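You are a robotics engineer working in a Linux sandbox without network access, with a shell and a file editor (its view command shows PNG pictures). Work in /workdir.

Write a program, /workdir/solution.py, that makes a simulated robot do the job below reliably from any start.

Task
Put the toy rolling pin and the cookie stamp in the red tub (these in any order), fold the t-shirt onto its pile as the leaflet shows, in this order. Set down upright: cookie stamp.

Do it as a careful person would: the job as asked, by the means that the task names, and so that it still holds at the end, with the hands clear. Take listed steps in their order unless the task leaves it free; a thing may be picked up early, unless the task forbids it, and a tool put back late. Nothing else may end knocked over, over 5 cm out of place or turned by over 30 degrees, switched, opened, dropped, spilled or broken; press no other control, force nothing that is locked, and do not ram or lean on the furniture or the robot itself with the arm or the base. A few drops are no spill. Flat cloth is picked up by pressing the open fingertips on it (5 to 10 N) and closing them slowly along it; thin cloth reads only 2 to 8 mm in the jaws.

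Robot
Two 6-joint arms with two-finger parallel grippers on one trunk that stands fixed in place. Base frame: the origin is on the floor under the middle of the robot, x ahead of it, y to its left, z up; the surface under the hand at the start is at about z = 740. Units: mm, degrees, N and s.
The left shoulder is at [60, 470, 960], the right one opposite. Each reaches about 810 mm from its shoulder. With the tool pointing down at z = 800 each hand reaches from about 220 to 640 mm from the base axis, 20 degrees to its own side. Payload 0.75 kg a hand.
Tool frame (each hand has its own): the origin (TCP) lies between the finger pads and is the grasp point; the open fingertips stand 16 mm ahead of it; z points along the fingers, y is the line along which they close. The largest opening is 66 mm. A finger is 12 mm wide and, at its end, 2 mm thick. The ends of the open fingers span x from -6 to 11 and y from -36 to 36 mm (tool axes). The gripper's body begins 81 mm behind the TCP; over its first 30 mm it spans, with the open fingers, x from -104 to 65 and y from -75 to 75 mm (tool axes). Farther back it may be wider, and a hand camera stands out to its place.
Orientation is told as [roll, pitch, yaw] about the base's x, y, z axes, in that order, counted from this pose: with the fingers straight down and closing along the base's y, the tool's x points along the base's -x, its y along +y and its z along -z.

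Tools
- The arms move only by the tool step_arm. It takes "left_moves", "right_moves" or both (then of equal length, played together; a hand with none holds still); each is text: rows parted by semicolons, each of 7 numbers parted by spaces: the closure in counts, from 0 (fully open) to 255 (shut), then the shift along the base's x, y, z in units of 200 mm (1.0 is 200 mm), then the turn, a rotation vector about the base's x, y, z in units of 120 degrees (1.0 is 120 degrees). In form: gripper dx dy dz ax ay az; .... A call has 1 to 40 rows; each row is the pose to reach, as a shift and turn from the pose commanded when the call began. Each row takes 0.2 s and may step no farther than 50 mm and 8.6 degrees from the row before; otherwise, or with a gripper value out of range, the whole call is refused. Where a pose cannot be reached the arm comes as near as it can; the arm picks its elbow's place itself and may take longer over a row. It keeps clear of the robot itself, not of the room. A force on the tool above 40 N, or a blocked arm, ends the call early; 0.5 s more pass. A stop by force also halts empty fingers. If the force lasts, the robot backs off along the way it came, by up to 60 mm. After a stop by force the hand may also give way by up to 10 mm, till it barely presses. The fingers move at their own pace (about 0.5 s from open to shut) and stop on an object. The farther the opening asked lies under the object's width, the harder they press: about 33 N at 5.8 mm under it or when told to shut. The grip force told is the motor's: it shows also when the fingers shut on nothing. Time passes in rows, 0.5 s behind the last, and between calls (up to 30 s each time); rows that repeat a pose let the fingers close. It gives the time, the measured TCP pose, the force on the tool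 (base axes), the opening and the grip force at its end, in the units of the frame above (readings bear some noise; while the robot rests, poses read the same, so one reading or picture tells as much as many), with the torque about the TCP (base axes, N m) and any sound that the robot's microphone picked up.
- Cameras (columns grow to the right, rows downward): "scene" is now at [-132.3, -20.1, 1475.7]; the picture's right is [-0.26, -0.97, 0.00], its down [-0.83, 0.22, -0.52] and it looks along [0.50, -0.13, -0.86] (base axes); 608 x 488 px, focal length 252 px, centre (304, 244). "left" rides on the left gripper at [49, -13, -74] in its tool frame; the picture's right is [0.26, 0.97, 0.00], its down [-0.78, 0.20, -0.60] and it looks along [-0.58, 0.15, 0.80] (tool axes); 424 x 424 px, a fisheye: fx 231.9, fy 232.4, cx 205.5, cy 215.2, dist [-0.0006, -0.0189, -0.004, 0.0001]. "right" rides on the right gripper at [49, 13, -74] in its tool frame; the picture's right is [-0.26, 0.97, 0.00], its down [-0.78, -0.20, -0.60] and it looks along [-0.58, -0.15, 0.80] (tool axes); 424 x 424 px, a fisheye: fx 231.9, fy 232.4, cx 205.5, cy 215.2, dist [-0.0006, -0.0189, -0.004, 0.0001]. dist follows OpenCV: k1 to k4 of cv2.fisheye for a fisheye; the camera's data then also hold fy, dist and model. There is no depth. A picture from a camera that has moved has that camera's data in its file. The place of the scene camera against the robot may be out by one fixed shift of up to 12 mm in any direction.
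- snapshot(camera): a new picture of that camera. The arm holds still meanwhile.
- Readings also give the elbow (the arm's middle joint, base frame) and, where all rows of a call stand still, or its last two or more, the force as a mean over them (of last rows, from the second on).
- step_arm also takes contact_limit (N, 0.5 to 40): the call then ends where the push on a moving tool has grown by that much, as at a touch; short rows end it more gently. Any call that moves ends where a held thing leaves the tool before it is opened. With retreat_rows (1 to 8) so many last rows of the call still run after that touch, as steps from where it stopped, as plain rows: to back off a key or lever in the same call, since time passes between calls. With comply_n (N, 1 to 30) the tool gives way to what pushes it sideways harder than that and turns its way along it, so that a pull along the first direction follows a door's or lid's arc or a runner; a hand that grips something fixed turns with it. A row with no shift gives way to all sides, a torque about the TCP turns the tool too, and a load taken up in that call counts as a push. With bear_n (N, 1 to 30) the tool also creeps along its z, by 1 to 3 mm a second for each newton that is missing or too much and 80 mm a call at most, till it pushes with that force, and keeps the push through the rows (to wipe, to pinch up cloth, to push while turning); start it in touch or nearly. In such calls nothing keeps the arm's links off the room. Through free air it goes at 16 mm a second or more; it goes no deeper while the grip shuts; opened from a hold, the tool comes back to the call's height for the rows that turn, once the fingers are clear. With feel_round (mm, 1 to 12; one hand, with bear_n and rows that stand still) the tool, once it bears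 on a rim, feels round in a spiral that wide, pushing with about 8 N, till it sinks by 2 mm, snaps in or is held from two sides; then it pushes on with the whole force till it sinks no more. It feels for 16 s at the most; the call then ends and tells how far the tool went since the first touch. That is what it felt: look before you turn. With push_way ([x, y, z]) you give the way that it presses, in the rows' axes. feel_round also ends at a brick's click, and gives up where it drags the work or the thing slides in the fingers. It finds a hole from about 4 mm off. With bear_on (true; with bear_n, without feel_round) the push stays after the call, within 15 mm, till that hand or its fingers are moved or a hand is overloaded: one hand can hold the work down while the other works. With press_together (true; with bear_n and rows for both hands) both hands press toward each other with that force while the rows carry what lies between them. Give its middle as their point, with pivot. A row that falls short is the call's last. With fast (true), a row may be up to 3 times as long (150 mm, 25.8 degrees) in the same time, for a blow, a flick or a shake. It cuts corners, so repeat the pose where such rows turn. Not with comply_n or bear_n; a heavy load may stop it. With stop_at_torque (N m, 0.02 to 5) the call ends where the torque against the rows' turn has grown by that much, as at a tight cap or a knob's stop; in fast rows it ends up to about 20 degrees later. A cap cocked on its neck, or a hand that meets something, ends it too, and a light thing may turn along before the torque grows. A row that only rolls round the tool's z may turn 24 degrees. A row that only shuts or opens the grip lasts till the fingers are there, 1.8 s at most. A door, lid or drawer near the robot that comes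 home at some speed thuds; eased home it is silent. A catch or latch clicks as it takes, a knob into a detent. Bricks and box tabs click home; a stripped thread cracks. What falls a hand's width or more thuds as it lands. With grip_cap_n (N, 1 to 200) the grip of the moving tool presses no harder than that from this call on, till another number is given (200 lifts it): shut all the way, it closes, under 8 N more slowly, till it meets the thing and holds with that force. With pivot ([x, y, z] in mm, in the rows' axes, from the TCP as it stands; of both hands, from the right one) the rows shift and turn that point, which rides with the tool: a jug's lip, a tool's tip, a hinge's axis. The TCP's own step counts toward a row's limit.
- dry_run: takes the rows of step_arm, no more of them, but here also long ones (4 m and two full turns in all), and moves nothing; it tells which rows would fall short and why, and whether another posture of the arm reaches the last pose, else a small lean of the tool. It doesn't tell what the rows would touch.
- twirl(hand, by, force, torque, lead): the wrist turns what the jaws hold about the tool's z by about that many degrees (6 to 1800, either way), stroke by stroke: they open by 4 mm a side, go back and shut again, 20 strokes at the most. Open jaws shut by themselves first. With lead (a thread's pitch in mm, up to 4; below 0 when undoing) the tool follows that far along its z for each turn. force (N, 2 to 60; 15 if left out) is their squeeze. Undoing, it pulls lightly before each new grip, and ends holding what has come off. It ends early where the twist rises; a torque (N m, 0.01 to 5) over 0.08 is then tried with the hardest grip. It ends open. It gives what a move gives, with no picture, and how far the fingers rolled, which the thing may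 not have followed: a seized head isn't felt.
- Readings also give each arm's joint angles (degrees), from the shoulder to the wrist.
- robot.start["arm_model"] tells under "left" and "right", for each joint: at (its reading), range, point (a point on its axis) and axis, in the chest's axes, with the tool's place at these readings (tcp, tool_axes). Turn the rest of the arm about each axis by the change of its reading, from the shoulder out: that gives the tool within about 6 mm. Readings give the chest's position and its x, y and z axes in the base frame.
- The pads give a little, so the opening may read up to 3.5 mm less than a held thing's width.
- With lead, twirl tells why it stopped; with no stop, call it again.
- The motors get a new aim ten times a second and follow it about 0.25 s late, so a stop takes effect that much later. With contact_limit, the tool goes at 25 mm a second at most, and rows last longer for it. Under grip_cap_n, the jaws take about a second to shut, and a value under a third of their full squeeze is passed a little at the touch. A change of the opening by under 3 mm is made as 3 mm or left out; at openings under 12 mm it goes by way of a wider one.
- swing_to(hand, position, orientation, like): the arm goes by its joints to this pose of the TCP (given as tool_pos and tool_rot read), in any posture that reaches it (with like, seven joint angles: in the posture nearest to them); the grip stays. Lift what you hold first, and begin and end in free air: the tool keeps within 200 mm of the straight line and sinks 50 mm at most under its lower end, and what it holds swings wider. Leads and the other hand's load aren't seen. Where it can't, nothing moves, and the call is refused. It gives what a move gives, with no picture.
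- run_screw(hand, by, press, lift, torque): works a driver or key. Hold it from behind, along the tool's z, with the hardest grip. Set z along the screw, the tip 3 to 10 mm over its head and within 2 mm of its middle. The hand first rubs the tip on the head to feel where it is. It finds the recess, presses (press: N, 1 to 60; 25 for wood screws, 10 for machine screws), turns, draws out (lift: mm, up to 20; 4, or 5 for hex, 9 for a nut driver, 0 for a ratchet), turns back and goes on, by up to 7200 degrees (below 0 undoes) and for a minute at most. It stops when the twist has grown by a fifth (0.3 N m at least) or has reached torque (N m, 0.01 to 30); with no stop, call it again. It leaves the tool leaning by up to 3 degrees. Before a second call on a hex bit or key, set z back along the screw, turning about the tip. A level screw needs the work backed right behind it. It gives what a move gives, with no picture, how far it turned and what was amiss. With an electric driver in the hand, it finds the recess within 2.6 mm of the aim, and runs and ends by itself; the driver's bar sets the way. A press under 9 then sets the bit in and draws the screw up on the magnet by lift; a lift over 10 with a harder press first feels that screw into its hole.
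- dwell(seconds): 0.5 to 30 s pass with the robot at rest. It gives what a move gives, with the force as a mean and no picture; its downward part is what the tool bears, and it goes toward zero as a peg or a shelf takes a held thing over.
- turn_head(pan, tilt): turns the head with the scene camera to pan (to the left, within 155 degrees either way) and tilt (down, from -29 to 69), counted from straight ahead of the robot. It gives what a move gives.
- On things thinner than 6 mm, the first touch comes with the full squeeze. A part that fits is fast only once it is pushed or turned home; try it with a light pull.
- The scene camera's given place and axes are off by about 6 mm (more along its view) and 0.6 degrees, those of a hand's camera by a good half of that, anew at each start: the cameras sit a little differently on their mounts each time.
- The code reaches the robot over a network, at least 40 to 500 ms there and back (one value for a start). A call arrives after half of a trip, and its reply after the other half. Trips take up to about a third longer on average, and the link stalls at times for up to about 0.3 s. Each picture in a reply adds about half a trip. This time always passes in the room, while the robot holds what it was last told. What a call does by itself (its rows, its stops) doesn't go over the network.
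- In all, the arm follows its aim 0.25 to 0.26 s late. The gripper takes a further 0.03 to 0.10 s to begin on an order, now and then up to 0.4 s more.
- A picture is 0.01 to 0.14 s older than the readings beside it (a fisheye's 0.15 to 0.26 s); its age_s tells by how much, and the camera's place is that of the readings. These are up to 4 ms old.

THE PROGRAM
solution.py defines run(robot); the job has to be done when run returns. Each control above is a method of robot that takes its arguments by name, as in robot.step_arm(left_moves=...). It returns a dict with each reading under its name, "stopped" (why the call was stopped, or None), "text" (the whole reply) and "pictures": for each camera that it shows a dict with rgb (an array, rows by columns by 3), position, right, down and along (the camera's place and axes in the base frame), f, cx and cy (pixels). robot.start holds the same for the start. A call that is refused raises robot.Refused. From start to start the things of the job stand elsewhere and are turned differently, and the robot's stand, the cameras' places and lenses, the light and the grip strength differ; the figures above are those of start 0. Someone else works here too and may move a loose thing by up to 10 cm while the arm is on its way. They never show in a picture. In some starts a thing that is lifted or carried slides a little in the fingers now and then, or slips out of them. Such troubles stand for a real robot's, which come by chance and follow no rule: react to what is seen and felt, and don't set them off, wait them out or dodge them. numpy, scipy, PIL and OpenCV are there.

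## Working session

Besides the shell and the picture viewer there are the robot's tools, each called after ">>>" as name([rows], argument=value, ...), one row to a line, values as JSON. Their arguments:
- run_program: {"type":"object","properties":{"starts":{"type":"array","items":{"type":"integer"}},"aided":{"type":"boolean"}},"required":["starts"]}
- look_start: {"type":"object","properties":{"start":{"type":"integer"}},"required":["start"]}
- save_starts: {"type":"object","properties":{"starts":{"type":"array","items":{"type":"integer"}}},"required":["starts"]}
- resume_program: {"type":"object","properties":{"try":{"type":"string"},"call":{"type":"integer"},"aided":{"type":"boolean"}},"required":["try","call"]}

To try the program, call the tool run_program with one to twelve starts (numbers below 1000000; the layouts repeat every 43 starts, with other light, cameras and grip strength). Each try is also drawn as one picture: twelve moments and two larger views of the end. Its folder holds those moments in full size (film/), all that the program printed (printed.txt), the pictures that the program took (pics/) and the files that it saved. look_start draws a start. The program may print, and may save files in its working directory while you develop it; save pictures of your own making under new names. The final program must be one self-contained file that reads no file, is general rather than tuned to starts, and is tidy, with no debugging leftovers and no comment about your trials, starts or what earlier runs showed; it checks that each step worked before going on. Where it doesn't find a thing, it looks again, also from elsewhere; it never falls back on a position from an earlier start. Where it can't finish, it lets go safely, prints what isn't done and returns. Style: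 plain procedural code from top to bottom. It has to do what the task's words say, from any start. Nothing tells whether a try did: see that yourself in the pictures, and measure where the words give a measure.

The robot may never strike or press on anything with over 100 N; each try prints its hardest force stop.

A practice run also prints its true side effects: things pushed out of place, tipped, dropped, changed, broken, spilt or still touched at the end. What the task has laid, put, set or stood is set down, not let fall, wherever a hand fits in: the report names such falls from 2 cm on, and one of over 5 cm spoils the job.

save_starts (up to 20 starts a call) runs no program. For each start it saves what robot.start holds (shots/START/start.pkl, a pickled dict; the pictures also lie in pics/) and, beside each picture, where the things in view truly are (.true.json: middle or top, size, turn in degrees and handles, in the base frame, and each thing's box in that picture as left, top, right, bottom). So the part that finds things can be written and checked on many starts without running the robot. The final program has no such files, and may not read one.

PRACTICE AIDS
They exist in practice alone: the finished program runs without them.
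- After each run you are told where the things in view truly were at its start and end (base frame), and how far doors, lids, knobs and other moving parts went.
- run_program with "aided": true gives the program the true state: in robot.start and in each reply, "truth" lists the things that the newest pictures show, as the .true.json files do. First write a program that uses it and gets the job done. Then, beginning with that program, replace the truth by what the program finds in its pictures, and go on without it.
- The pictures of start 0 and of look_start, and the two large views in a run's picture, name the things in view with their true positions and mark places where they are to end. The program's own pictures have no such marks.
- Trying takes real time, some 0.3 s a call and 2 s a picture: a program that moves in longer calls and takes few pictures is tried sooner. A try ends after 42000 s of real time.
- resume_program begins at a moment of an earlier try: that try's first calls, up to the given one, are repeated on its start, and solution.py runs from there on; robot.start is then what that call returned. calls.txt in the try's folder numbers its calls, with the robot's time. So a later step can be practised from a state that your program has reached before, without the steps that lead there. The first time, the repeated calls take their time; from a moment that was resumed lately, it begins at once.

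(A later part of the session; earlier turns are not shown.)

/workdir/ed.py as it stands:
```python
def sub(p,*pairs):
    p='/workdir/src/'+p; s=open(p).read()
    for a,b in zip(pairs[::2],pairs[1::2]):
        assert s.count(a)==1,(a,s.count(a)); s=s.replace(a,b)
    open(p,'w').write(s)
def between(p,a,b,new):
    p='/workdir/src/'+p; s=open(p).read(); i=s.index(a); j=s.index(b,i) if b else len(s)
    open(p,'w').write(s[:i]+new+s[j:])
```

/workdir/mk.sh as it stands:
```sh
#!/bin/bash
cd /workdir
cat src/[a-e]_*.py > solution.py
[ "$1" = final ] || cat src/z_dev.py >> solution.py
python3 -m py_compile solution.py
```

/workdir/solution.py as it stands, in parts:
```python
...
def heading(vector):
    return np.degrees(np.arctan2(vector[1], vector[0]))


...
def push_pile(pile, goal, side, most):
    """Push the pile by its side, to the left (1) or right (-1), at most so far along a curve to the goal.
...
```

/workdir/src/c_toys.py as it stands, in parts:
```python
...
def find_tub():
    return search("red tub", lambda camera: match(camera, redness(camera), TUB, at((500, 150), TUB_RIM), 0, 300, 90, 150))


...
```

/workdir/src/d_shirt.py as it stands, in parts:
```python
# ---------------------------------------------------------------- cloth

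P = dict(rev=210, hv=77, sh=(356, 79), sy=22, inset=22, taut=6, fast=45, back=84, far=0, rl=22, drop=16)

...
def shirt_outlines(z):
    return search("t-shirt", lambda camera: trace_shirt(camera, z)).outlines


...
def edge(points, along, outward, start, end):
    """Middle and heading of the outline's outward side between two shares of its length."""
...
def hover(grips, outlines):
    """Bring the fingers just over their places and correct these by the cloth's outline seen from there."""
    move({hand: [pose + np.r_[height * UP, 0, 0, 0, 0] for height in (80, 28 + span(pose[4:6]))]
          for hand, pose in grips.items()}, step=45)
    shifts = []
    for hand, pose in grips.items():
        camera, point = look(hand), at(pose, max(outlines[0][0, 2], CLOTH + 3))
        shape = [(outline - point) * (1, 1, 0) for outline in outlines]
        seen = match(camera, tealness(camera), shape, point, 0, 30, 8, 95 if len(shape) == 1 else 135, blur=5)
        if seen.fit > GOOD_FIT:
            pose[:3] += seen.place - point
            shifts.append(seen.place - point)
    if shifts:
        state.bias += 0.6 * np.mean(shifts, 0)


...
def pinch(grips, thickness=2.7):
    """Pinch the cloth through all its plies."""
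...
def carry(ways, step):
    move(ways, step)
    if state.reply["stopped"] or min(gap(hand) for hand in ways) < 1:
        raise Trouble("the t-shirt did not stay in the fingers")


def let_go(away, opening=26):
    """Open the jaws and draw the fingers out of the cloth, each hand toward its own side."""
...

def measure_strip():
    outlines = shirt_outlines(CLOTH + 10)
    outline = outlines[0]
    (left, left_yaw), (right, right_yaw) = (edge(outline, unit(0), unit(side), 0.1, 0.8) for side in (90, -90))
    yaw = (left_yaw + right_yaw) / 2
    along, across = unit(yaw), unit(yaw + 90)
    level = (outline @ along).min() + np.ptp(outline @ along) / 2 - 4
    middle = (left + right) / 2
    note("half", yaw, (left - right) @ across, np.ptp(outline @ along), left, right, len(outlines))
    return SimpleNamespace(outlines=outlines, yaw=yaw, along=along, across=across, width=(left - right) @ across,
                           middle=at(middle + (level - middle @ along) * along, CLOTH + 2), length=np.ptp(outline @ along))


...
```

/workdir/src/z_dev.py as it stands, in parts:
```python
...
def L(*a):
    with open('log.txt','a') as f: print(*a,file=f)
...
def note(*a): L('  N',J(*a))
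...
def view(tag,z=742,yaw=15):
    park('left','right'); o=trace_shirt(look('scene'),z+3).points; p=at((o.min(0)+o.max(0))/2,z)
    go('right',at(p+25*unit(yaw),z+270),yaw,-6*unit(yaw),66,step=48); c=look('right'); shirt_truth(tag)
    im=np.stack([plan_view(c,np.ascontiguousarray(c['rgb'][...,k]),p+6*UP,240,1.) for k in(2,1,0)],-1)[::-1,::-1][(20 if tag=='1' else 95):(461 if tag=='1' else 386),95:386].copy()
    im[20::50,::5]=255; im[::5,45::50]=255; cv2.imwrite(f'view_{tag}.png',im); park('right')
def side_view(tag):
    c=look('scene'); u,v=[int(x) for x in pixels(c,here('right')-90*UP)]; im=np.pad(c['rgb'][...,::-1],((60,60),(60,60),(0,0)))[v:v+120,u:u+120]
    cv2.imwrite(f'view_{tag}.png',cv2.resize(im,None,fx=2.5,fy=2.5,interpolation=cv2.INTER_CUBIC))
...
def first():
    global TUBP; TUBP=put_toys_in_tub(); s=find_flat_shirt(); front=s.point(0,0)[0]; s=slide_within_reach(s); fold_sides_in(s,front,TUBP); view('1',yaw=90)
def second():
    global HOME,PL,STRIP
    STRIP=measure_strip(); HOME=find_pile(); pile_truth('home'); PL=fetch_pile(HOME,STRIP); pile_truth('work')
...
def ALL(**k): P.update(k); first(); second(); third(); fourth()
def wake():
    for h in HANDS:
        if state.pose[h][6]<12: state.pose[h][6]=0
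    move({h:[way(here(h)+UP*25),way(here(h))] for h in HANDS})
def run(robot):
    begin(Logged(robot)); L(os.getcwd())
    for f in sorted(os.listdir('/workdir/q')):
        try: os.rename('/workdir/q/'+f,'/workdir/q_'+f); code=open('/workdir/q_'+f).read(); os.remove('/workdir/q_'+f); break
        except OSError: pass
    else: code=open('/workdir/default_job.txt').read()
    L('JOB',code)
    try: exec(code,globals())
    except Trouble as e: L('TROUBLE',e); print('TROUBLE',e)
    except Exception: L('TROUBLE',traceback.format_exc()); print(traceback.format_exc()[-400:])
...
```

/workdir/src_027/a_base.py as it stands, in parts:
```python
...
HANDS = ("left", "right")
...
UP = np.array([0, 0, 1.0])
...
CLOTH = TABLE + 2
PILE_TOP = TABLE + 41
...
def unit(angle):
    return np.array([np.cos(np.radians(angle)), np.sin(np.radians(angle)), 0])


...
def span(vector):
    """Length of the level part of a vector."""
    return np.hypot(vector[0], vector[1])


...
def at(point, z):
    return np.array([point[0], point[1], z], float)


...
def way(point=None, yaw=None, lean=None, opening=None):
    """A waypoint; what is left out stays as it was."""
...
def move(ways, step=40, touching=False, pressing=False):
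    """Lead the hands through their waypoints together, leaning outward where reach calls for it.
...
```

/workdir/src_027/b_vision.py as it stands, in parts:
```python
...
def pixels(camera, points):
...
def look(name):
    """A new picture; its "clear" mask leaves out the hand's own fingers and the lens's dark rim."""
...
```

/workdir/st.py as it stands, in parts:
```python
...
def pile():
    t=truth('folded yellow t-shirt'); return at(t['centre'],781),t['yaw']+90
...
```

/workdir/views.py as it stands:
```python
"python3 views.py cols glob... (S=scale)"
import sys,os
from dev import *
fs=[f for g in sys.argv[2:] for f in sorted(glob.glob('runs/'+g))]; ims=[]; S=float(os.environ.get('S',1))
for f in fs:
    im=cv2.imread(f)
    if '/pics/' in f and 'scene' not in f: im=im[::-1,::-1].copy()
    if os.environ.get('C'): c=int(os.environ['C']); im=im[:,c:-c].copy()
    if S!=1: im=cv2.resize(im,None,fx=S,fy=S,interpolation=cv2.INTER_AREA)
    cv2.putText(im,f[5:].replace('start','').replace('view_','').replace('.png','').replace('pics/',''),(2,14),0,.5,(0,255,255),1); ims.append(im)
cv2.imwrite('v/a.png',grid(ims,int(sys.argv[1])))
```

```bash
cd /workdir; cat > /tmp/e.py <<'E'
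import sys; sys.path.insert(0,'/workdir')
from ed import *
sub('d_shirt.py',
"back=84, far=0, rl=22, drop=16)","rl=24, drop=16, h=110, d=120, trail=117, mid=0, top=30, w2=50, end=64, lay=30, in2=24)",
'''        camera, point = look(hand), at(pose, max(outlines[0][0, 2], CLOTH + 3))
        shape = [(outline - point) * (1, 1, 0) for outline in outlines]
''','''        camera, point = look(hand), at(pose, max(outlines[0][0, 2], CLOTH + 3))
        shape = [(outline - point) * (1, 1, 0) for outline in outlines]
        shape[0] = np.vstack([shape[0], shape[0] + (CLOTH + 3 - point[2]) * UP]) if point[2] > CLOTH + 5 else shape[0]
''')
between('d_shirt.py','def measure_strip','# ------','''def measure_folded(z):
    """Axis, width and ends of the folded shirt, whose top is at about that height."""
    outlines = shirt_outlines(z)
    outline = outlines[0]
    (left, left_yaw), (right, right_yaw) = (edge(outline, unit(0), unit(side), 0.2, 0.8) for side in (90, -90))
    yaw, middle = (left_yaw + right_yaw) / 2, at((left + right) / 2, CLOTH + 2)
    along = (outline - middle) @ unit(yaw)
    note("folded", yaw, (left - right) @ unit(yaw + 90), np.ptp(along), middle, len(outlines))
    return SimpleNamespace(outlines=outlines, yaw=yaw, width=(left - right) @ unit(yaw + 90), length=np.ptp(along),
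                           near=middle + along.min() * unit(yaw), far=middle + along.max() * unit(yaw))


def take_across(folded, middle, inset, opening, thickness, tub):
    """Pinch the folded shirt near both sides of middle; gives the poses that hold this line elsewhere."""
    half = folded.width / 2 - inset
    leans = np.clip(0.75 * (tub.place[1] - middle[1] - half - 84), 20, 32), P["rl"]

    def line(centre, yaw, half, opening=None):
        return [way(centre + side * half * unit(yaw + 90) + 8 * np.sin(np.radians(lean)) * UP, yaw - 90 * side, lean * unit(yaw - 90 * side), opening)
                for side, lean in zip((1, -1), leans)]

    grips = dict(zip(HANDS, line(middle, folded.yaw, half, opening)))
    hover(grips, folded.outlines)
    pinch(grips, thickness)
    half = span(grips["left"] - grips["right"]) / 2 + P["taut"]
    return (grips["left"] + grips["right"])[:3] / 2, lambda centre, yaw: line(centre, yaw, half)


def fold_in_half(strip, tub):
    """Draw the strip by its middle over its hem, which rolls under the collar.

    Both ends stay on the table meanwhile; if they hung free, the folded sides would spring open.
    """
    along = unit(strip.yaw)
    start, line = take_across(strip, (strip.near + strip.far) / 2 + P["mid"] * along, P["inset"], 44, 4.5, tub)
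    h, hem = P["h"], P["d"] - P["trail"]
    path = (15, 25), (P["d"], h), (hem - 0.8 * np.sqrt(185**2 - h**2), h), (hem - 165, 60), (hem - 190, P["drop"])
    carry(dict(zip(HANDS, zip(*[line(at(start + out * along, CLOTH + height), strip.yaw) for out, height in path]))), step=P["fast"])
    let_go({hand: -along for hand in HANDS}, opening=30)


def lay_on_pile(packet, pile, tub):
    """Lift the packet by its shoulders and lay it on the pile, its fold first."""
    along = unit(packet.yaw)
    start, line = take_across(packet, packet.far - P["top"] * along, P["in2"], P["w2"], 6, tub)
    hang, end = packet.length - P["top"], at(pile.place + P["end"] * unit(pile.yaw), P.get("z", PILE_TOP) + 2)
    lift = [line(at(start - back * along, CLOTH + height), packet.yaw) for back, height in ((0, 30), (45, 120), (100, hang + 65))]
    lay = [line(end - back * hang * unit(pile.yaw) + height * UP, pile.yaw) for back, height in
           ((0.95, hang + 20), (0.9, hang - 5), (0.5, 0.7 * hang), (0.2, 0.4 * hang), (0, P["drop"]))]
    carry(dict(zip(HANDS, zip(*lift + lay))), step=P["lay"])
    let_go({hand: unit(pile.yaw) for hand in HANDS}, opening=36)


''')
between('z_dev.py','def second()','def wake','''def half(**k):
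    global TUBP; P.update(k); TUBP=find_tub(); fold_in_half(measure_folded(CLOTH+10),TUBP); view('3')
def ontable(**k):
    P.update(k,z=CLOTH); lay_on_pile(measure_folded(CLOTH+16),SimpleNamespace(place=at((380,-262),0),yaw=12),find_tub()); view('4')
''')
E
python3 /tmp/e.py; ./mk.sh; for s in 10 0 13; do grep -E '^  T 1|^  M.*hover' runs/030_start$s/log.txt | cut -c1-70|head -4; done; sed -n 60,64p runs/030_start10/calls.txt | cut -c1-100; echo 'state.bias=np.array([0,0,0.]); wake(); half(); ontable()' > default_job.txt
```

```text
  M24 #38 hover<slide_within_reach [327,-84,745] -3 d [-6,8] fit 0.92
  M26 #44 hover<fold_sides_in [270,-60,745] -3 d [-5,-4] fit 0.89
  M28 #50 hover<fold_sides_in [602,-72,745] -1 d [-9,12] fit 0.92
  T 1 59 top 762 cor [[266,-119,742],[644,-156,749],[663,-5,745],[302,
  M24 #38 hover<slide_within_reach [322,-134,745] -3 d [-2,-17] fit 0.
  M26 #44 hover<fold_sides_in [274,-75,745] 0 d [-1,-9] fit 0.91
  M28 #50 hover<fold_sides_in [594,-125,745] 2 d [-9,-4] fit 0.92
  T 1 59 top 765 cor [[285,-152,752],[636,-158,753],[662,10,752],[294,
  M24 #38 hover<slide_within_reach [323,-123,745] 0 d [5,1] fit 0.93
  M26 #44 hover<fold_sides_in [276,-69,745] 0 d [-5,-7] fit 0.92
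  M28 #50 hover<fold_sides_in [595,-117,745] -5 d [-1,1] fit 0.91
  T 1 59 top 763 cor [[298,-6,753],[290,-175,748],[682,-141,742],[660,
60 107.5 s step_arm
61 107.5 s snapshot
62 107.8 s snapshot
63 110.8 s step_arm
64 112.3 s step_arm
```

>>> resume_program(try="030_start10", call=61, aided=true)

```text
start 10: the program ran to its end; ended at 165 s after 30 calls; force stops 0; side effects: none; picture: runs/031_start10/film.png
truly, at the start (base frame, mm): toy rolling pin middle [327.0, 166.0, 756.0], turned 119.0 degrees; kid tub top [505.0, 160.0, 744.0], turned -90.0 degrees; cookie stamp middle [368.0, 19.0, 771.0], turned -51.0 degrees; teal t-shirt middle [505.0, -190.0, 742.0], its own corners (two of the hem, then the upper outer ends) [[287.0, -57.0, 742.0], [314.0, -357.0, 743.0], [626.0, -410.0, 743.0], [586.0, 49.0, 743.0]], the middle of its top edge [684.0, -174.0, 742.0], 100% lying open; red tub middle [505.0, 160.0, 762.0], turned -90.0 degrees
truly, at the end (base frame, mm): toy rolling pin middle [514.0, 148.0, 760.0], turned -176.0 degrees; kid tub top [505.0, 160.0, 744.0], turned -90.0 degrees; cookie stamp middle [446.0, 177.0, 775.0], turned -32.0 degrees; teal t-shirt middle [357.0, -236.0, 754.0], its own corners (two of the hem, then the upper outer ends) [[280.0, -174.0, 741.0], [347.0, -239.0, 741.0], [403.0, -257.0, 745.0], [391.0, -263.0, 756.0]], the middle of its top edge [493.0, -245.0, 742.0], 37% lying open; folded yellow t-shirt middle [414.0, -588.0, 770.0], turned -89.0 degrees; hexagon cake middle [345.0, 560.0, 758.0], turned -90.0 degrees; folded pink t-shirt middle [420.0, -583.0, 750.0], turned -91.0 degrees; jam tart middle [365.0, -765.0, 750.0], turned -90.0 degrees; hexagon cake middle [345.0,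 650.0, 758.0], turned -90.0 degrees; chocolate brownie middle [455.0, -765.0, 751.0], turned -95.0 degrees; honey bun middle [365.0, -850.0, 752.0], turned -90.0 degrees; low wooden block middle [450.0, 670.0, 753.0], turned -90.0 degrees; cake square middle [455.0, -850.0, 752.0], turned -86.0 degrees; red tub middle [505.0, 160.0, 762.0], turned -90.0 degrees; white pastry box inner wall middle [440.0, -952.0, 741.0], turned to 0.0 degrees (shut 90.0, open 0.0); t-shirt leaflet middle [706.0, -704.0, 873.0], turned -86.0 degrees
truly, parts that move: white pastry box inner wall turns from 90 (shut) to 0 (open) degrees: 0 at the start, 0 to 0 on the way, 0 at the end
```

```bash
cd /workdir; cat > lg.sh <<'E'
#!/bin/bash
# lg.sh RUNGLOB: short cloth log
for d in runs/$1; do echo "== ${d#runs/}"; grep -E '^  (N|T|P|!) |^  !>|!!|TROUBLE|^  M.*hover|pinch<|carry<' $d/log.txt | sed -E 's/ \[[0-9]+\] / /; s/ q \[.*\]//; s/^  //; s/ cor .* own/ own/; s/hover<\w+ //; s/<\w+//' | cut -c1-${W:-130}; done
E
chmod +x lg.sh; ./lg.sh '031*'; python3 views.py 4 '031*/view_*.png'
```

```text
== 031_start10
N folded -9 165 394 [471,-68,744] 2
M2 #6 [467,-1,752] -3 d [-14,8] fit 0.84
M3 #7 [444,-118,752] -2 d [-19,10] fit 0.89
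#9 119 pinch l [467,-1,740,-99,-5,-32] e [4,-4,5] F [6,-5,4] w 6.2 
#9 119 pinch r [444,-118,745,81,4,24] e [5,4,3] F [-2,-1,7] w 8.2 
#10 124 carry l [281,34,762,-99,-5,-32] e [2,-5,7] F [1,-4,2] w 2.8 
#10 124 carry r [261,-96,761,81,4,24] e [6,3,2] F [1,3,2] w 8.0 
T 3 15 top 780 own [[348,-15,741],[335,-107,741],[387,-9,759],[390,-86,745]] nec [448,-52,742]
N folded -4 181 208 [345,-46,744] 2
M5 #20 [407,17,758] 0 d [-17,3] fit 0.56
M6 #21 [413,-116,758] -3 d [-1,1] fit 0.75
#23 146 pinch l [424,15,740,-94,-2,-32] e [4,-6,5] F [-6,3,6] w 6.5 
#23 146 pinch r [413,-116,749,86,2,24] e [1,3,-1] F [-2,0,5] w 6.2 
#24 153 carry l [428,-179,764,-78,19,-53] e [3,-3,1] F [2,-2,2] w 6.2 
#24 153 carry r [457,-319,763,102,-5,23] e [1,3,3] F [-6,0,2] w 6.0 
T 4 29 top 787 own [[280,-174,741],[347,-239,741],[403,-257,745],[391,-263,756]] nec [493,-245,742]
```

View /workdir/v/a.png

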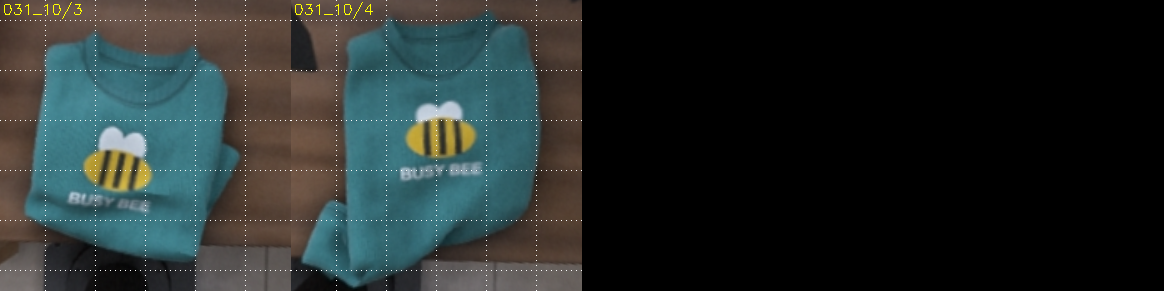

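```bash
cd /workdir; cat >> src/z_dev.py <<'E'
def direct(inset,leans,leans2,pause=False,taut=5,fast=45,lift=240,shift=(380,-200),yaw=8,z=CLOTH,far=0):
    strip=measure_folded(CLOTH+10); middle=(strip.near+strip.far)/2; half=strip.width/2-inset
    def line(centre,yaw,half,leans,opening=None):
        return [way(centre+side*half*unit(yaw+90)+8*np.sin(np.radians(lean))*UP,yaw-90*side,lean*unit(yaw-90*side),opening) for side,lean in zip((1,-1),leans)]
    grips=dict(zip(HANDS,line(middle,strip.yaw,half,leans,44))); move({h:[p+np.r_[z*UP,0,0,0,0] for z in(80,40)] for h,p in grips.items()}); pinch(grips,4.5)
    end=at(shift,z)-84*unit(yaw); a=unit(strip.yaw)
    ls=[line(middle+40*UP,strip.yaw,half+taut,leans),line(middle+140*UP+15*a,strip.yaw,half+taut,leans2),line(middle+lift*UP-15*a,strip.yaw,half+taut,leans2)]
    if pause: carry(dict(zip(HANDS,zip(*ls))),step=fast); side_view('h'); ls=[]
    ls+=[line(end+o*unit(yaw)+h*UP,yaw,half+taut,leans2) for o,h in((185+far,205),(180+far,180),(110,125),(45,65),(0,16))]
    carry(dict(zip(HANDS,zip(*ls))),step=fast); let_go({h:-unit(yaw) for h in HANDS},opening=30); view('4')
E
./mk.sh; echo 'state.bias=np.array([-12,9,0.]); wake(); direct(48,(44,44),(50,46),pause=True)' > q/1;  echo 'state.bias=np.array([-12,9,0.]); wake(); direct(26,(24,24),(54,52),pause=True)' > q/2
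```

```text
(no output)
```

>>> resume_program(try="030_start10", call=61, aided=true)

```text
start 10: the program ran to its end; ended at 136 s after 15 calls; force stops 0; side effects: none; picture: runs/032_start10/film.png
truly, at the start (base frame, mm): toy rolling pin middle [327.0, 166.0, 756.0], turned 119.0 degrees; kid tub top [505.0, 160.0, 744.0], turned -90.0 degrees; cookie stamp middle [368.0, 19.0, 771.0], turned -51.0 degrees; teal t-shirt middle [505.0, -190.0, 742.0], its own corners (two of the hem, then the upper outer ends) [[287.0, -57.0, 742.0], [314.0, -357.0, 743.0], [626.0, -410.0, 743.0], [586.0, 49.0, 743.0]], the middle of its top edge [684.0, -174.0, 742.0], 100% lying open; red tub middle [505.0, 160.0, 762.0], turned -90.0 degrees
truly, at the end (base frame, mm): toy rolling pin middle [514.0, 148.0, 760.0], turned -176.0 degrees; kid tub top [505.0, 160.0, 744.0], turned -90.0 degrees; cookie stamp middle [446.0, 177.0, 775.0], turned -32.0 degrees; teal t-shirt middle [370.0, -203.0, 755.0], its own corners (two of the hem, then the upper outer ends) [[443.0, -154.0, 743.0], [442.0, -287.0, 752.0], [407.0, -214.0, 751.0], [432.0, -223.0, 752.0]], the middle of its top edge [469.0, -187.0, 742.0], 31% lying open; folded yellow t-shirt middle [414.0, -588.0, 770.0], turned -89.0 degrees; hexagon cake middle [345.0, 560.0, 758.0], turned -90.0 degrees; folded pink t-shirt middle [420.0, -583.0, 750.0], turned -91.0 degrees; jam tart middle [365.0, -765.0, 750.0], turned -90.0 degrees; hexagon cake middle [345.0, 650.0, 758.0], turned -90.0 degrees; chocolate brownie middle [455.0, -765.0, 751.0], turned -95.0 degrees; honey bun middle [365.0, -850.0, 752.0], turned -90.0 degrees; low wooden block middle [450.0, 670.0, 753.0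], turned -90.0 degrees; cake square middle [455.0, -850.0, 752.0], turned -86.0 degrees; red tub middle [505.0, 160.0, 762.0], turned -90.0 degrees; white pastry box inner wall middle [440.0, -952.0, 741.0], turned to 0.0 degrees (shut 90.0, open 0.0); t-shirt leaflet middle [706.0, -704.0, 873.0], turned -86.0 degrees
truly, parts that move: white pastry box inner wall turns from 90 (shut) to 0 (open) degrees: 0 at the start, 0 to 0 on the way, 0 at the end
```

>>> resume_program(try="030_start10", call=61, aided=true)

```text
start 10: the program ran to its end; ended at 136 s after 15 calls; force stops 0; side effects: none; picture: runs/033_start10/film.png
truly, at the start (base frame, mm): toy rolling pin middle [327.0, 166.0, 756.0], turned 119.0 degrees; kid tub top [505.0, 160.0, 744.0], turned -90.0 degrees; cookie stamp middle [368.0, 19.0, 771.0], turned -51.0 degrees; teal t-shirt middle [505.0, -190.0, 742.0], its own corners (two of the hem, then the upper outer ends) [[287.0, -57.0, 742.0], [314.0, -357.0, 743.0], [626.0, -410.0, 743.0], [586.0, 49.0, 743.0]], the middle of its top edge [684.0, -174.0, 742.0], 100% lying open; red tub middle [505.0, 160.0, 762.0], turned -90.0 degrees
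truly, at the end (base frame, mm): toy rolling pin middle [514.0, 148.0, 760.0], turned -176.0 degrees; kid tub top [505.0, 160.0, 744.0], turned -90.0 degrees; cookie stamp middle [446.0, 177.0, 775.0], turned -32.0 degrees; teal t-shirt middle [371.0, -199.0, 753.0], its own corners (two of the hem, then the upper outer ends) [[437.0, -119.0, 745.0], [418.0, -283.0, 751.0], [413.0, -238.0, 748.0], [457.0, -187.0, 741.0]], the middle of its top edge [482.0, -198.0, 742.0], 32% lying open; folded yellow t-shirt middle [414.0, -588.0, 770.0], turned -89.0 degrees; hexagon cake middle [345.0, 560.0, 758.0], turned -90.0 degrees; folded pink t-shirt middle [420.0, -583.0, 750.0], turned -91.0 degrees; jam tart middle [365.0, -765.0, 750.0], turned -90.0 degrees; hexagon cake middle [345.0, 650.0, 758.0], turned -90.0 degrees; chocolate brownie middle [455.0, -765.0, 751.0], turned -95.0 degrees; honey bun middle [365.0, -850.0, 752.0], turned -90.0 degrees; low wooden block middle [450.0, 670.0, 753.0], turned -90.0 degrees; cake square middle [455.0, -850.0, 752.0], turned -86.0 degrees; red tub middle [505.0, 160.0, 762.0], turned -90.0 degrees; white pastry box inner wall middle [440.0, -952.0, 741.0], turned to 0.0 degrees (shut 90.0, open 0.0); t-shirt leaflet middle [706.0, -704.0, 873.0], turned -86.0 degrees
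truly, parts that move: white pastry box inner wall turns from 90 (shut) to 0 (open) degrees: 0 at the start, 0 to 0 on the way, 0 at the end
```

```bash
cd /workdir; ./lg.sh '03[23]*'; python3 views.py 4 '03[23]*/view_*.png'
```

```text
== 032_start10
N folded -9 165 394 [459,-59,744] 2
#6 117 pinch l [465,-25,742,-99,-7,-43] e [4,-5,3] F [0,0,4] w 7.5 
#6 117 pinch r [455,-93,751,81,7,43] e [5,4,1] F [3,2,4] w 6.5 
#7 120 carry l [451,-18,990,-99,-8,-49] e [1,-3,-1] F [3,-4,-3] w 7.2 
#7 120 carry r [439,-96,990,81,7,45] e [1,2,0] F [0,1,-5] w 6.5 
#9 123 carry l [291,-173,764,-82,7,-50] e [-3,0,7] F [1,-5,0] w 7.0 
#9 123 carry r [302,-251,764,98,-6,46] e [1,0,1] F [2,5,3] w 6.2 
T 4 14 top 776 own [[443,-154,743],[442,-287,752],[407,-214,751],[432,-223,752]] nec [469,-187,742]
== 033_start10
N folded -9 165 394 [459,-59,744] 2
#6 117 pinch l [468,-4,742,-99,-4,-24] e [3,-5,3] F [-4,5,6] w 8.0 
#6 117 pinch r [451,-115,749,81,4,24] e [2,3,-1] F [0,0,5] w 7.0 
#7 120 carry l [454,4,990,-99,-8,-53] e [2,-5,0] F [9,-7,-1] w 7.5 
#7 120 carry r [436,-118,990,81,8,51] e [4,2,0] F [0,0,-5] w 6.5 
! wrist carry left [-66,52,-114,15,125,492] [288,-151,764,-82,8,-53,0]
#9 123 carry l [288,-151,764,-82,8,-53] e [0,1,5] F [1,-3,1] w 7.5 
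#9 123 carry r [305,-272,764,98,-7,51] e [0,0,3] F [2,3,3] w 6.0 
! wrist let_go left [-66,52,-114,15,125,492] [288,-151,764,-82,8,-53,30]
T 4 14 top 776 own [[437,-119,745],[418,-283,751],[413,-238,748],[457,-187,741]] nec [482,-198,742]
```

View /workdir/v/a.png

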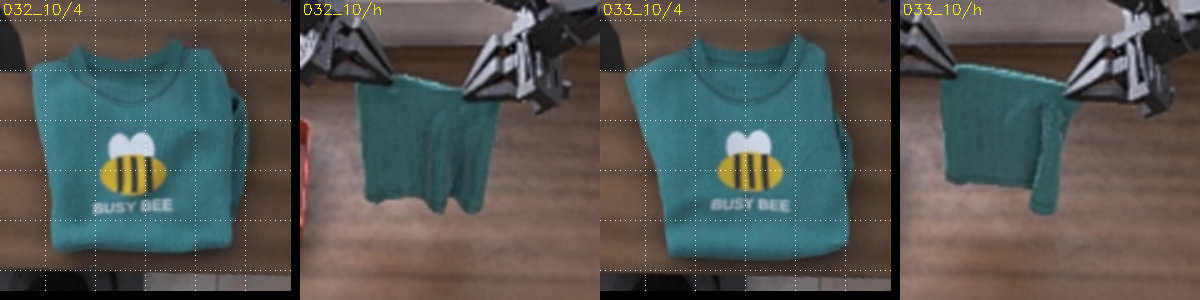

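```bash
cd /workdir; ls runs/032_start10/film runs/032_start10/pics | head -30; python3 - <<'E'
import cv2,glob,numpy as np
fs=sorted(glob.glob('runs/032_start10/film/*'))
im=cv2.imread(fs[4]); print(im.shape)
p=sorted(glob.glob('runs/032_start10/pics/*scene.png'))
a=cv2.imread(p[1])[90:250,190:430]
cv2.imwrite('v/a.png',np.hstack([cv2.resize(a,None,fx=3,fy=3,interpolation=cv2.INTER_CUBIC),cv2.resize(im,(int(im.shape[1]*480/im.shape[0]),480))]))
E
```

```text
runs/032_start10/film:
00_107s.png
01_108s.png
02_108s.png
03_110s.png
04_117s.png
05_117s.png
06_120s.png
07_120s.png
08_129s.png
09_129s.png
10_129s.png
11_136s.png

runs/032_start10/pics:
079_scene.json
079_scene.png
082_scene.json
082_scene.png
088_scene.json
088_scene.png
093_scene.json
093_scene.png
095_right.json
095_right.png
(400, 640, 3)
```

View /workdir/v/a.png

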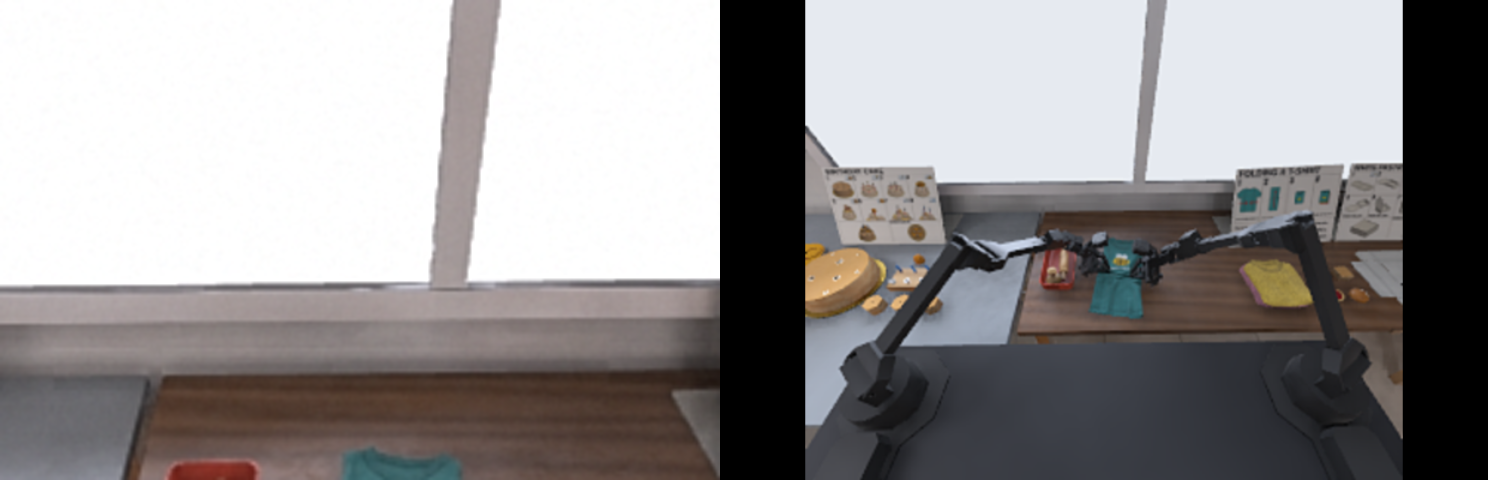

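```bash
cd /workdir; cat > q/1 <<'E'
wake(); ims=[]
for sp,lean in ((120,28),(90,28),(70,28),(50,28),(70,15),(70,5)):
    ok=move({h:[way((470,-60+s*sp/2,900),-90*s,lean*unit(-90*s),44)] for h,s in zip(HANDS,(1,-1))},step=30); L('  N',sp,lean,ok)
    c=look('scene'); u,v=[int(x) for x in pixels(c,np.array([470,-60,980.]))]; ims.append(cv2.resize(c['rgb'][v-45:v+45,u-70:u+70,::-1],None,fx=3,fy=3,interpolation=cv2.INTER_CUBIC))
    if not ok: break
ims+=[ims[0]*0]*(6-len(ims)); cv2.imwrite('view_h.png',np.vstack([np.hstack(ims[:3]),np.hstack(ims[3:])]))
E
```

```text
(no output)
```

>>> resume_program(try="030_start10", call=61)

```text
start 10: the program ran to its end; ended at 118 s after 11 calls; force stops 0; side effects: none; picture: runs/034_start10/film.png
truly, at the start (base frame, mm): toy rolling pin middle [327.0, 166.0, 756.0], turned 119.0 degrees; kid tub top [505.0, 160.0, 744.0], turned -90.0 degrees; cookie stamp middle [368.0, 19.0, 771.0], turned -51.0 degrees; teal t-shirt middle [505.0, -190.0, 742.0], its own corners (two of the hem, then the upper outer ends) [[287.0, -57.0, 742.0], [314.0, -357.0, 743.0], [626.0, -410.0, 743.0], [586.0, 49.0, 743.0]], the middle of its top edge [684.0, -174.0, 742.0], 100% lying open; red tub middle [505.0, 160.0, 762.0], turned -90.0 degrees
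truly, at the end (base frame, mm): toy rolling pin middle [514.0, 148.0, 760.0], turned -176.0 degrees; kid tub top [505.0, 160.0, 744.0], turned -90.0 degrees; cookie stamp middle [446.0, 177.0, 775.0], turned -32.0 degrees; teal t-shirt middle [481.0, -61.0, 747.0], its own corners (two of the hem, then the upper outer ends) [[291.0, 2.0, 742.0], [267.0, -84.0, 742.0], [567.0, -17.0, 741.0], [580.0, -135.0, 754.0]], the middle of its top edge [655.0, -90.0, 742.0], 53% lying open; red tub middle [505.0, 160.0, 762.0], turned -90.0 degrees
truly, parts that move: white pastry box inner wall turns from 90 (shut) to 0 (open) degrees: 0 at the start, 0 to 0 on the way, 0 at the end
```

```bash
cd /workdir; grep -vE '^JOB|^for|^ *(ok|c=|if not|ims)' runs/034*/log.txt | cut -c1-150 | sed -E 's/ q \[.*\]//' | tail -24; cp runs/034*/view_h.png v/a.png
```

```text
/workdir/runs/034_start10

#1 109 [1] wake l [302,441,986,0,0,0] e [0,0,5] F [0,1,3] w 25.5 
#1 109 [1] wake r [302,-617,980,0,0,0] e [1,-2,-1] F [1,0,3] w 66.0 
#2 113 [4]  l [470,0,900,-90,0,-28] e [2,-2,-2] F [-10,10,-1] w 43.5 
#2 113 [4]  r [470,-120,900,90,0,28] e [1,-1,-1] F [-6,-4,1] w 43.0 
  N 120 28 True
#4 114 [5]  l [470,-15,900,-90,0,-28] e [-1,0,-1] F [-11,10,-2] w 43.5 
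#4 114 [5]  r [470,-105,900,90,0,28] e [1,1,1] F [-7,-5,-1] w 43.0 
  N 90 28 True
#6 115 [6]  l [470,-25,900,-90,0,-28] e [2,1,-1] F [-12,14,-3] w 43.5 
#6 115 [6]  r [470,-95,900,90,0,28] e [2,-2,1] F [-7,-9,-1] w 43.0 
  N 70 28 True
  ! near  0 1 150 [2,2]
#8 116 [7]  l [470,-35,900,-90,0,-28] e [11,12,-1] F [-12,26,-2] w 43.5 
#8 116 [7]  r [470,-85,900,90,0,28] e [10,-13,1] F [-6,-19,0] w 43.0 
  N 50 28 True
  ! near  1 2 135 [2,2]
#10 118 [9]  l [470,-25,900,-90,4,-20] e [28,20,-6] F [7,24,-3] w 43.5 
#10 118 [9]  r [470,-95,900,90,0,15] e [25,-27,1] F [-9,-33,-1] w 43.0 
  !> left hand out of reach, approached as far as the arm can: row 2 (row 2: the arm would meet the other arm; short by 20.0 mm and 5.0 degrees)
  !> right hand out of reach, approached as far as the arm can: row 2 (row 2: the arm would meet the other arm; short by 2.0 mm and 3.0 degrees)
  N 70 15 False
```

View /workdir/v/a.png

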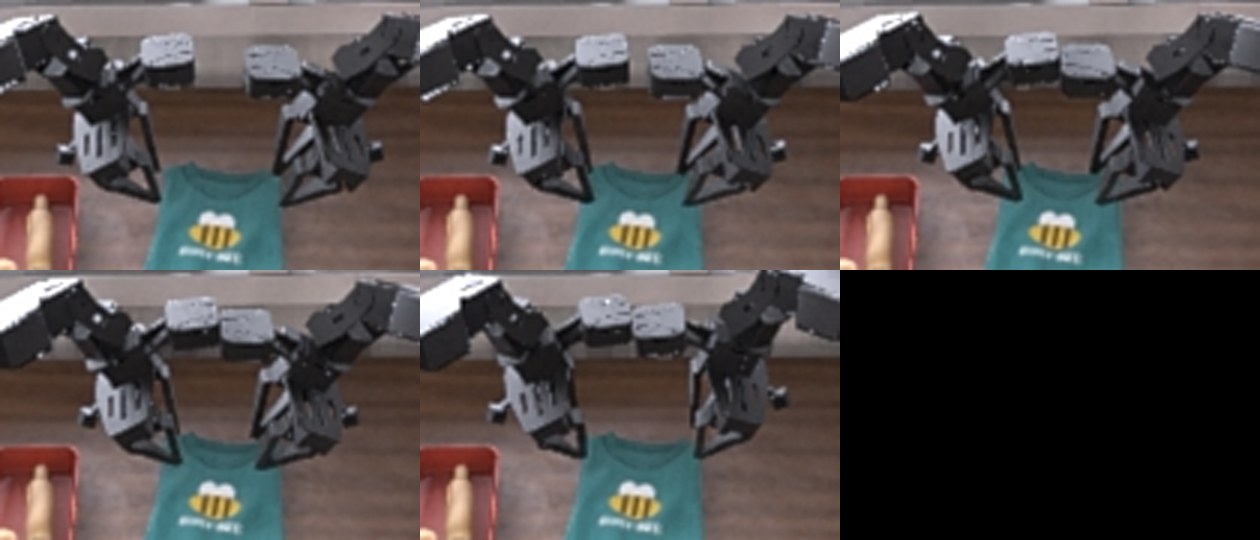

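```bash
cd /workdir; cat > /tmp/p.py <<'E'
import sys,re,glob; sys.path.insert(0,'/workdir')
import solution as m; from solution import *
W=[]
m.move=lambda ways,**k: W.append(ways['right'])
for d in sorted(glob.glob('/workdir/runs/030_*')):
    ls=[l for l in open(d+'/log.txt') if l.startswith('  N return')]
    P_=[]
    for l in ls:
        a=l.split(); P_.append((SimpleNamespace(place=np.array(eval(a[2]),float),yaw=float(a[3])),SimpleNamespace(place=np.array(eval(a[4]),float),yaw=float(a[5]))))
    for (p,h),(q,_) in zip(P_,P_[1:]):
        left=(h.place-p.place)@unit(p.yaw-90); e=push_pile(p,h,-1,min(.62*left,150) if left>90 else left); y=W[-1][-1][3]+90
        n=(p.yaw+y)/2-90; n2=(p.yaw+q.yaw)/2-90; off=(W[-1][0][:3]-p.place)@unit(p.yaw-180)
        print(d[-2:],'len %3.0f %3.0f'%(span(e-p.place),span(q.place-p.place)),'turn %3.0f %3.0f'%(y-p.yaw,q.yaw-p.yaw),'skew %3.0f %3.0f'%(heading(e-p.place)-n,heading(q.place-p.place)-n2),'head err %3.0f'%(heading(q.place-p.place)-heading(e-p.place)),'off %3.0f'%off)
E
python3 /tmp/p.py
```

```text
t0 len 150 147 turn   0   2 skew -10  -5 head err   6 off -16
t0 len  91  90 turn  -3   0 skew -15  -8 head err   9 off -30
t0 len  57  57 turn  -3  -2 skew -20  -8 head err  13 off -34
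t1 len 106 107 turn  -2  16 skew -13  -5 head err  17 off -24
t1 len  48  51 turn -12  -7 skew -18  -7 head err  13 off -45
11 len 150 145 turn  -1  -7 skew   4   3 head err  -4 off   5
11 len 106 111 turn   2  -3 skew  10   6 head err  -6 off  20
11 len  59  64 turn   6   6 skew  20  13 head err  -6 off  42
13 len 150 169 turn  -3   8 skew  -3  -4 head err   5 off  -9
13 len  79  95 turn  -9  -7 skew -15 -10 head err   6 off -43
13 len  39  50 turn  -4  -4 skew -18 -10 head err   8 off -44
15 len 121 115 turn  -8  -8 skew  -4  -3 head err   1 off -18
15 len  82  78 turn  -5  -5 skew  -5  -3 head err   2 off -18
26 len 103  94 turn -15  -6 skew  -2  -0 head err   6 off -29
26 len  76  74 turn -18  -9 skew -12  -4 head err  13 off -45
t3 len 150 141 turn  -7 -11 skew  16  14 head err  -4 off  15
t3 len  77  71 turn   3  -6 skew  18  10 head err -12 off  30
t3 len  50  42 turn   0   0 skew  20  16 head err  -4 off  26
t3 len  10   8 turn   1   0 skew  16  -2 head err -19 off  38
```

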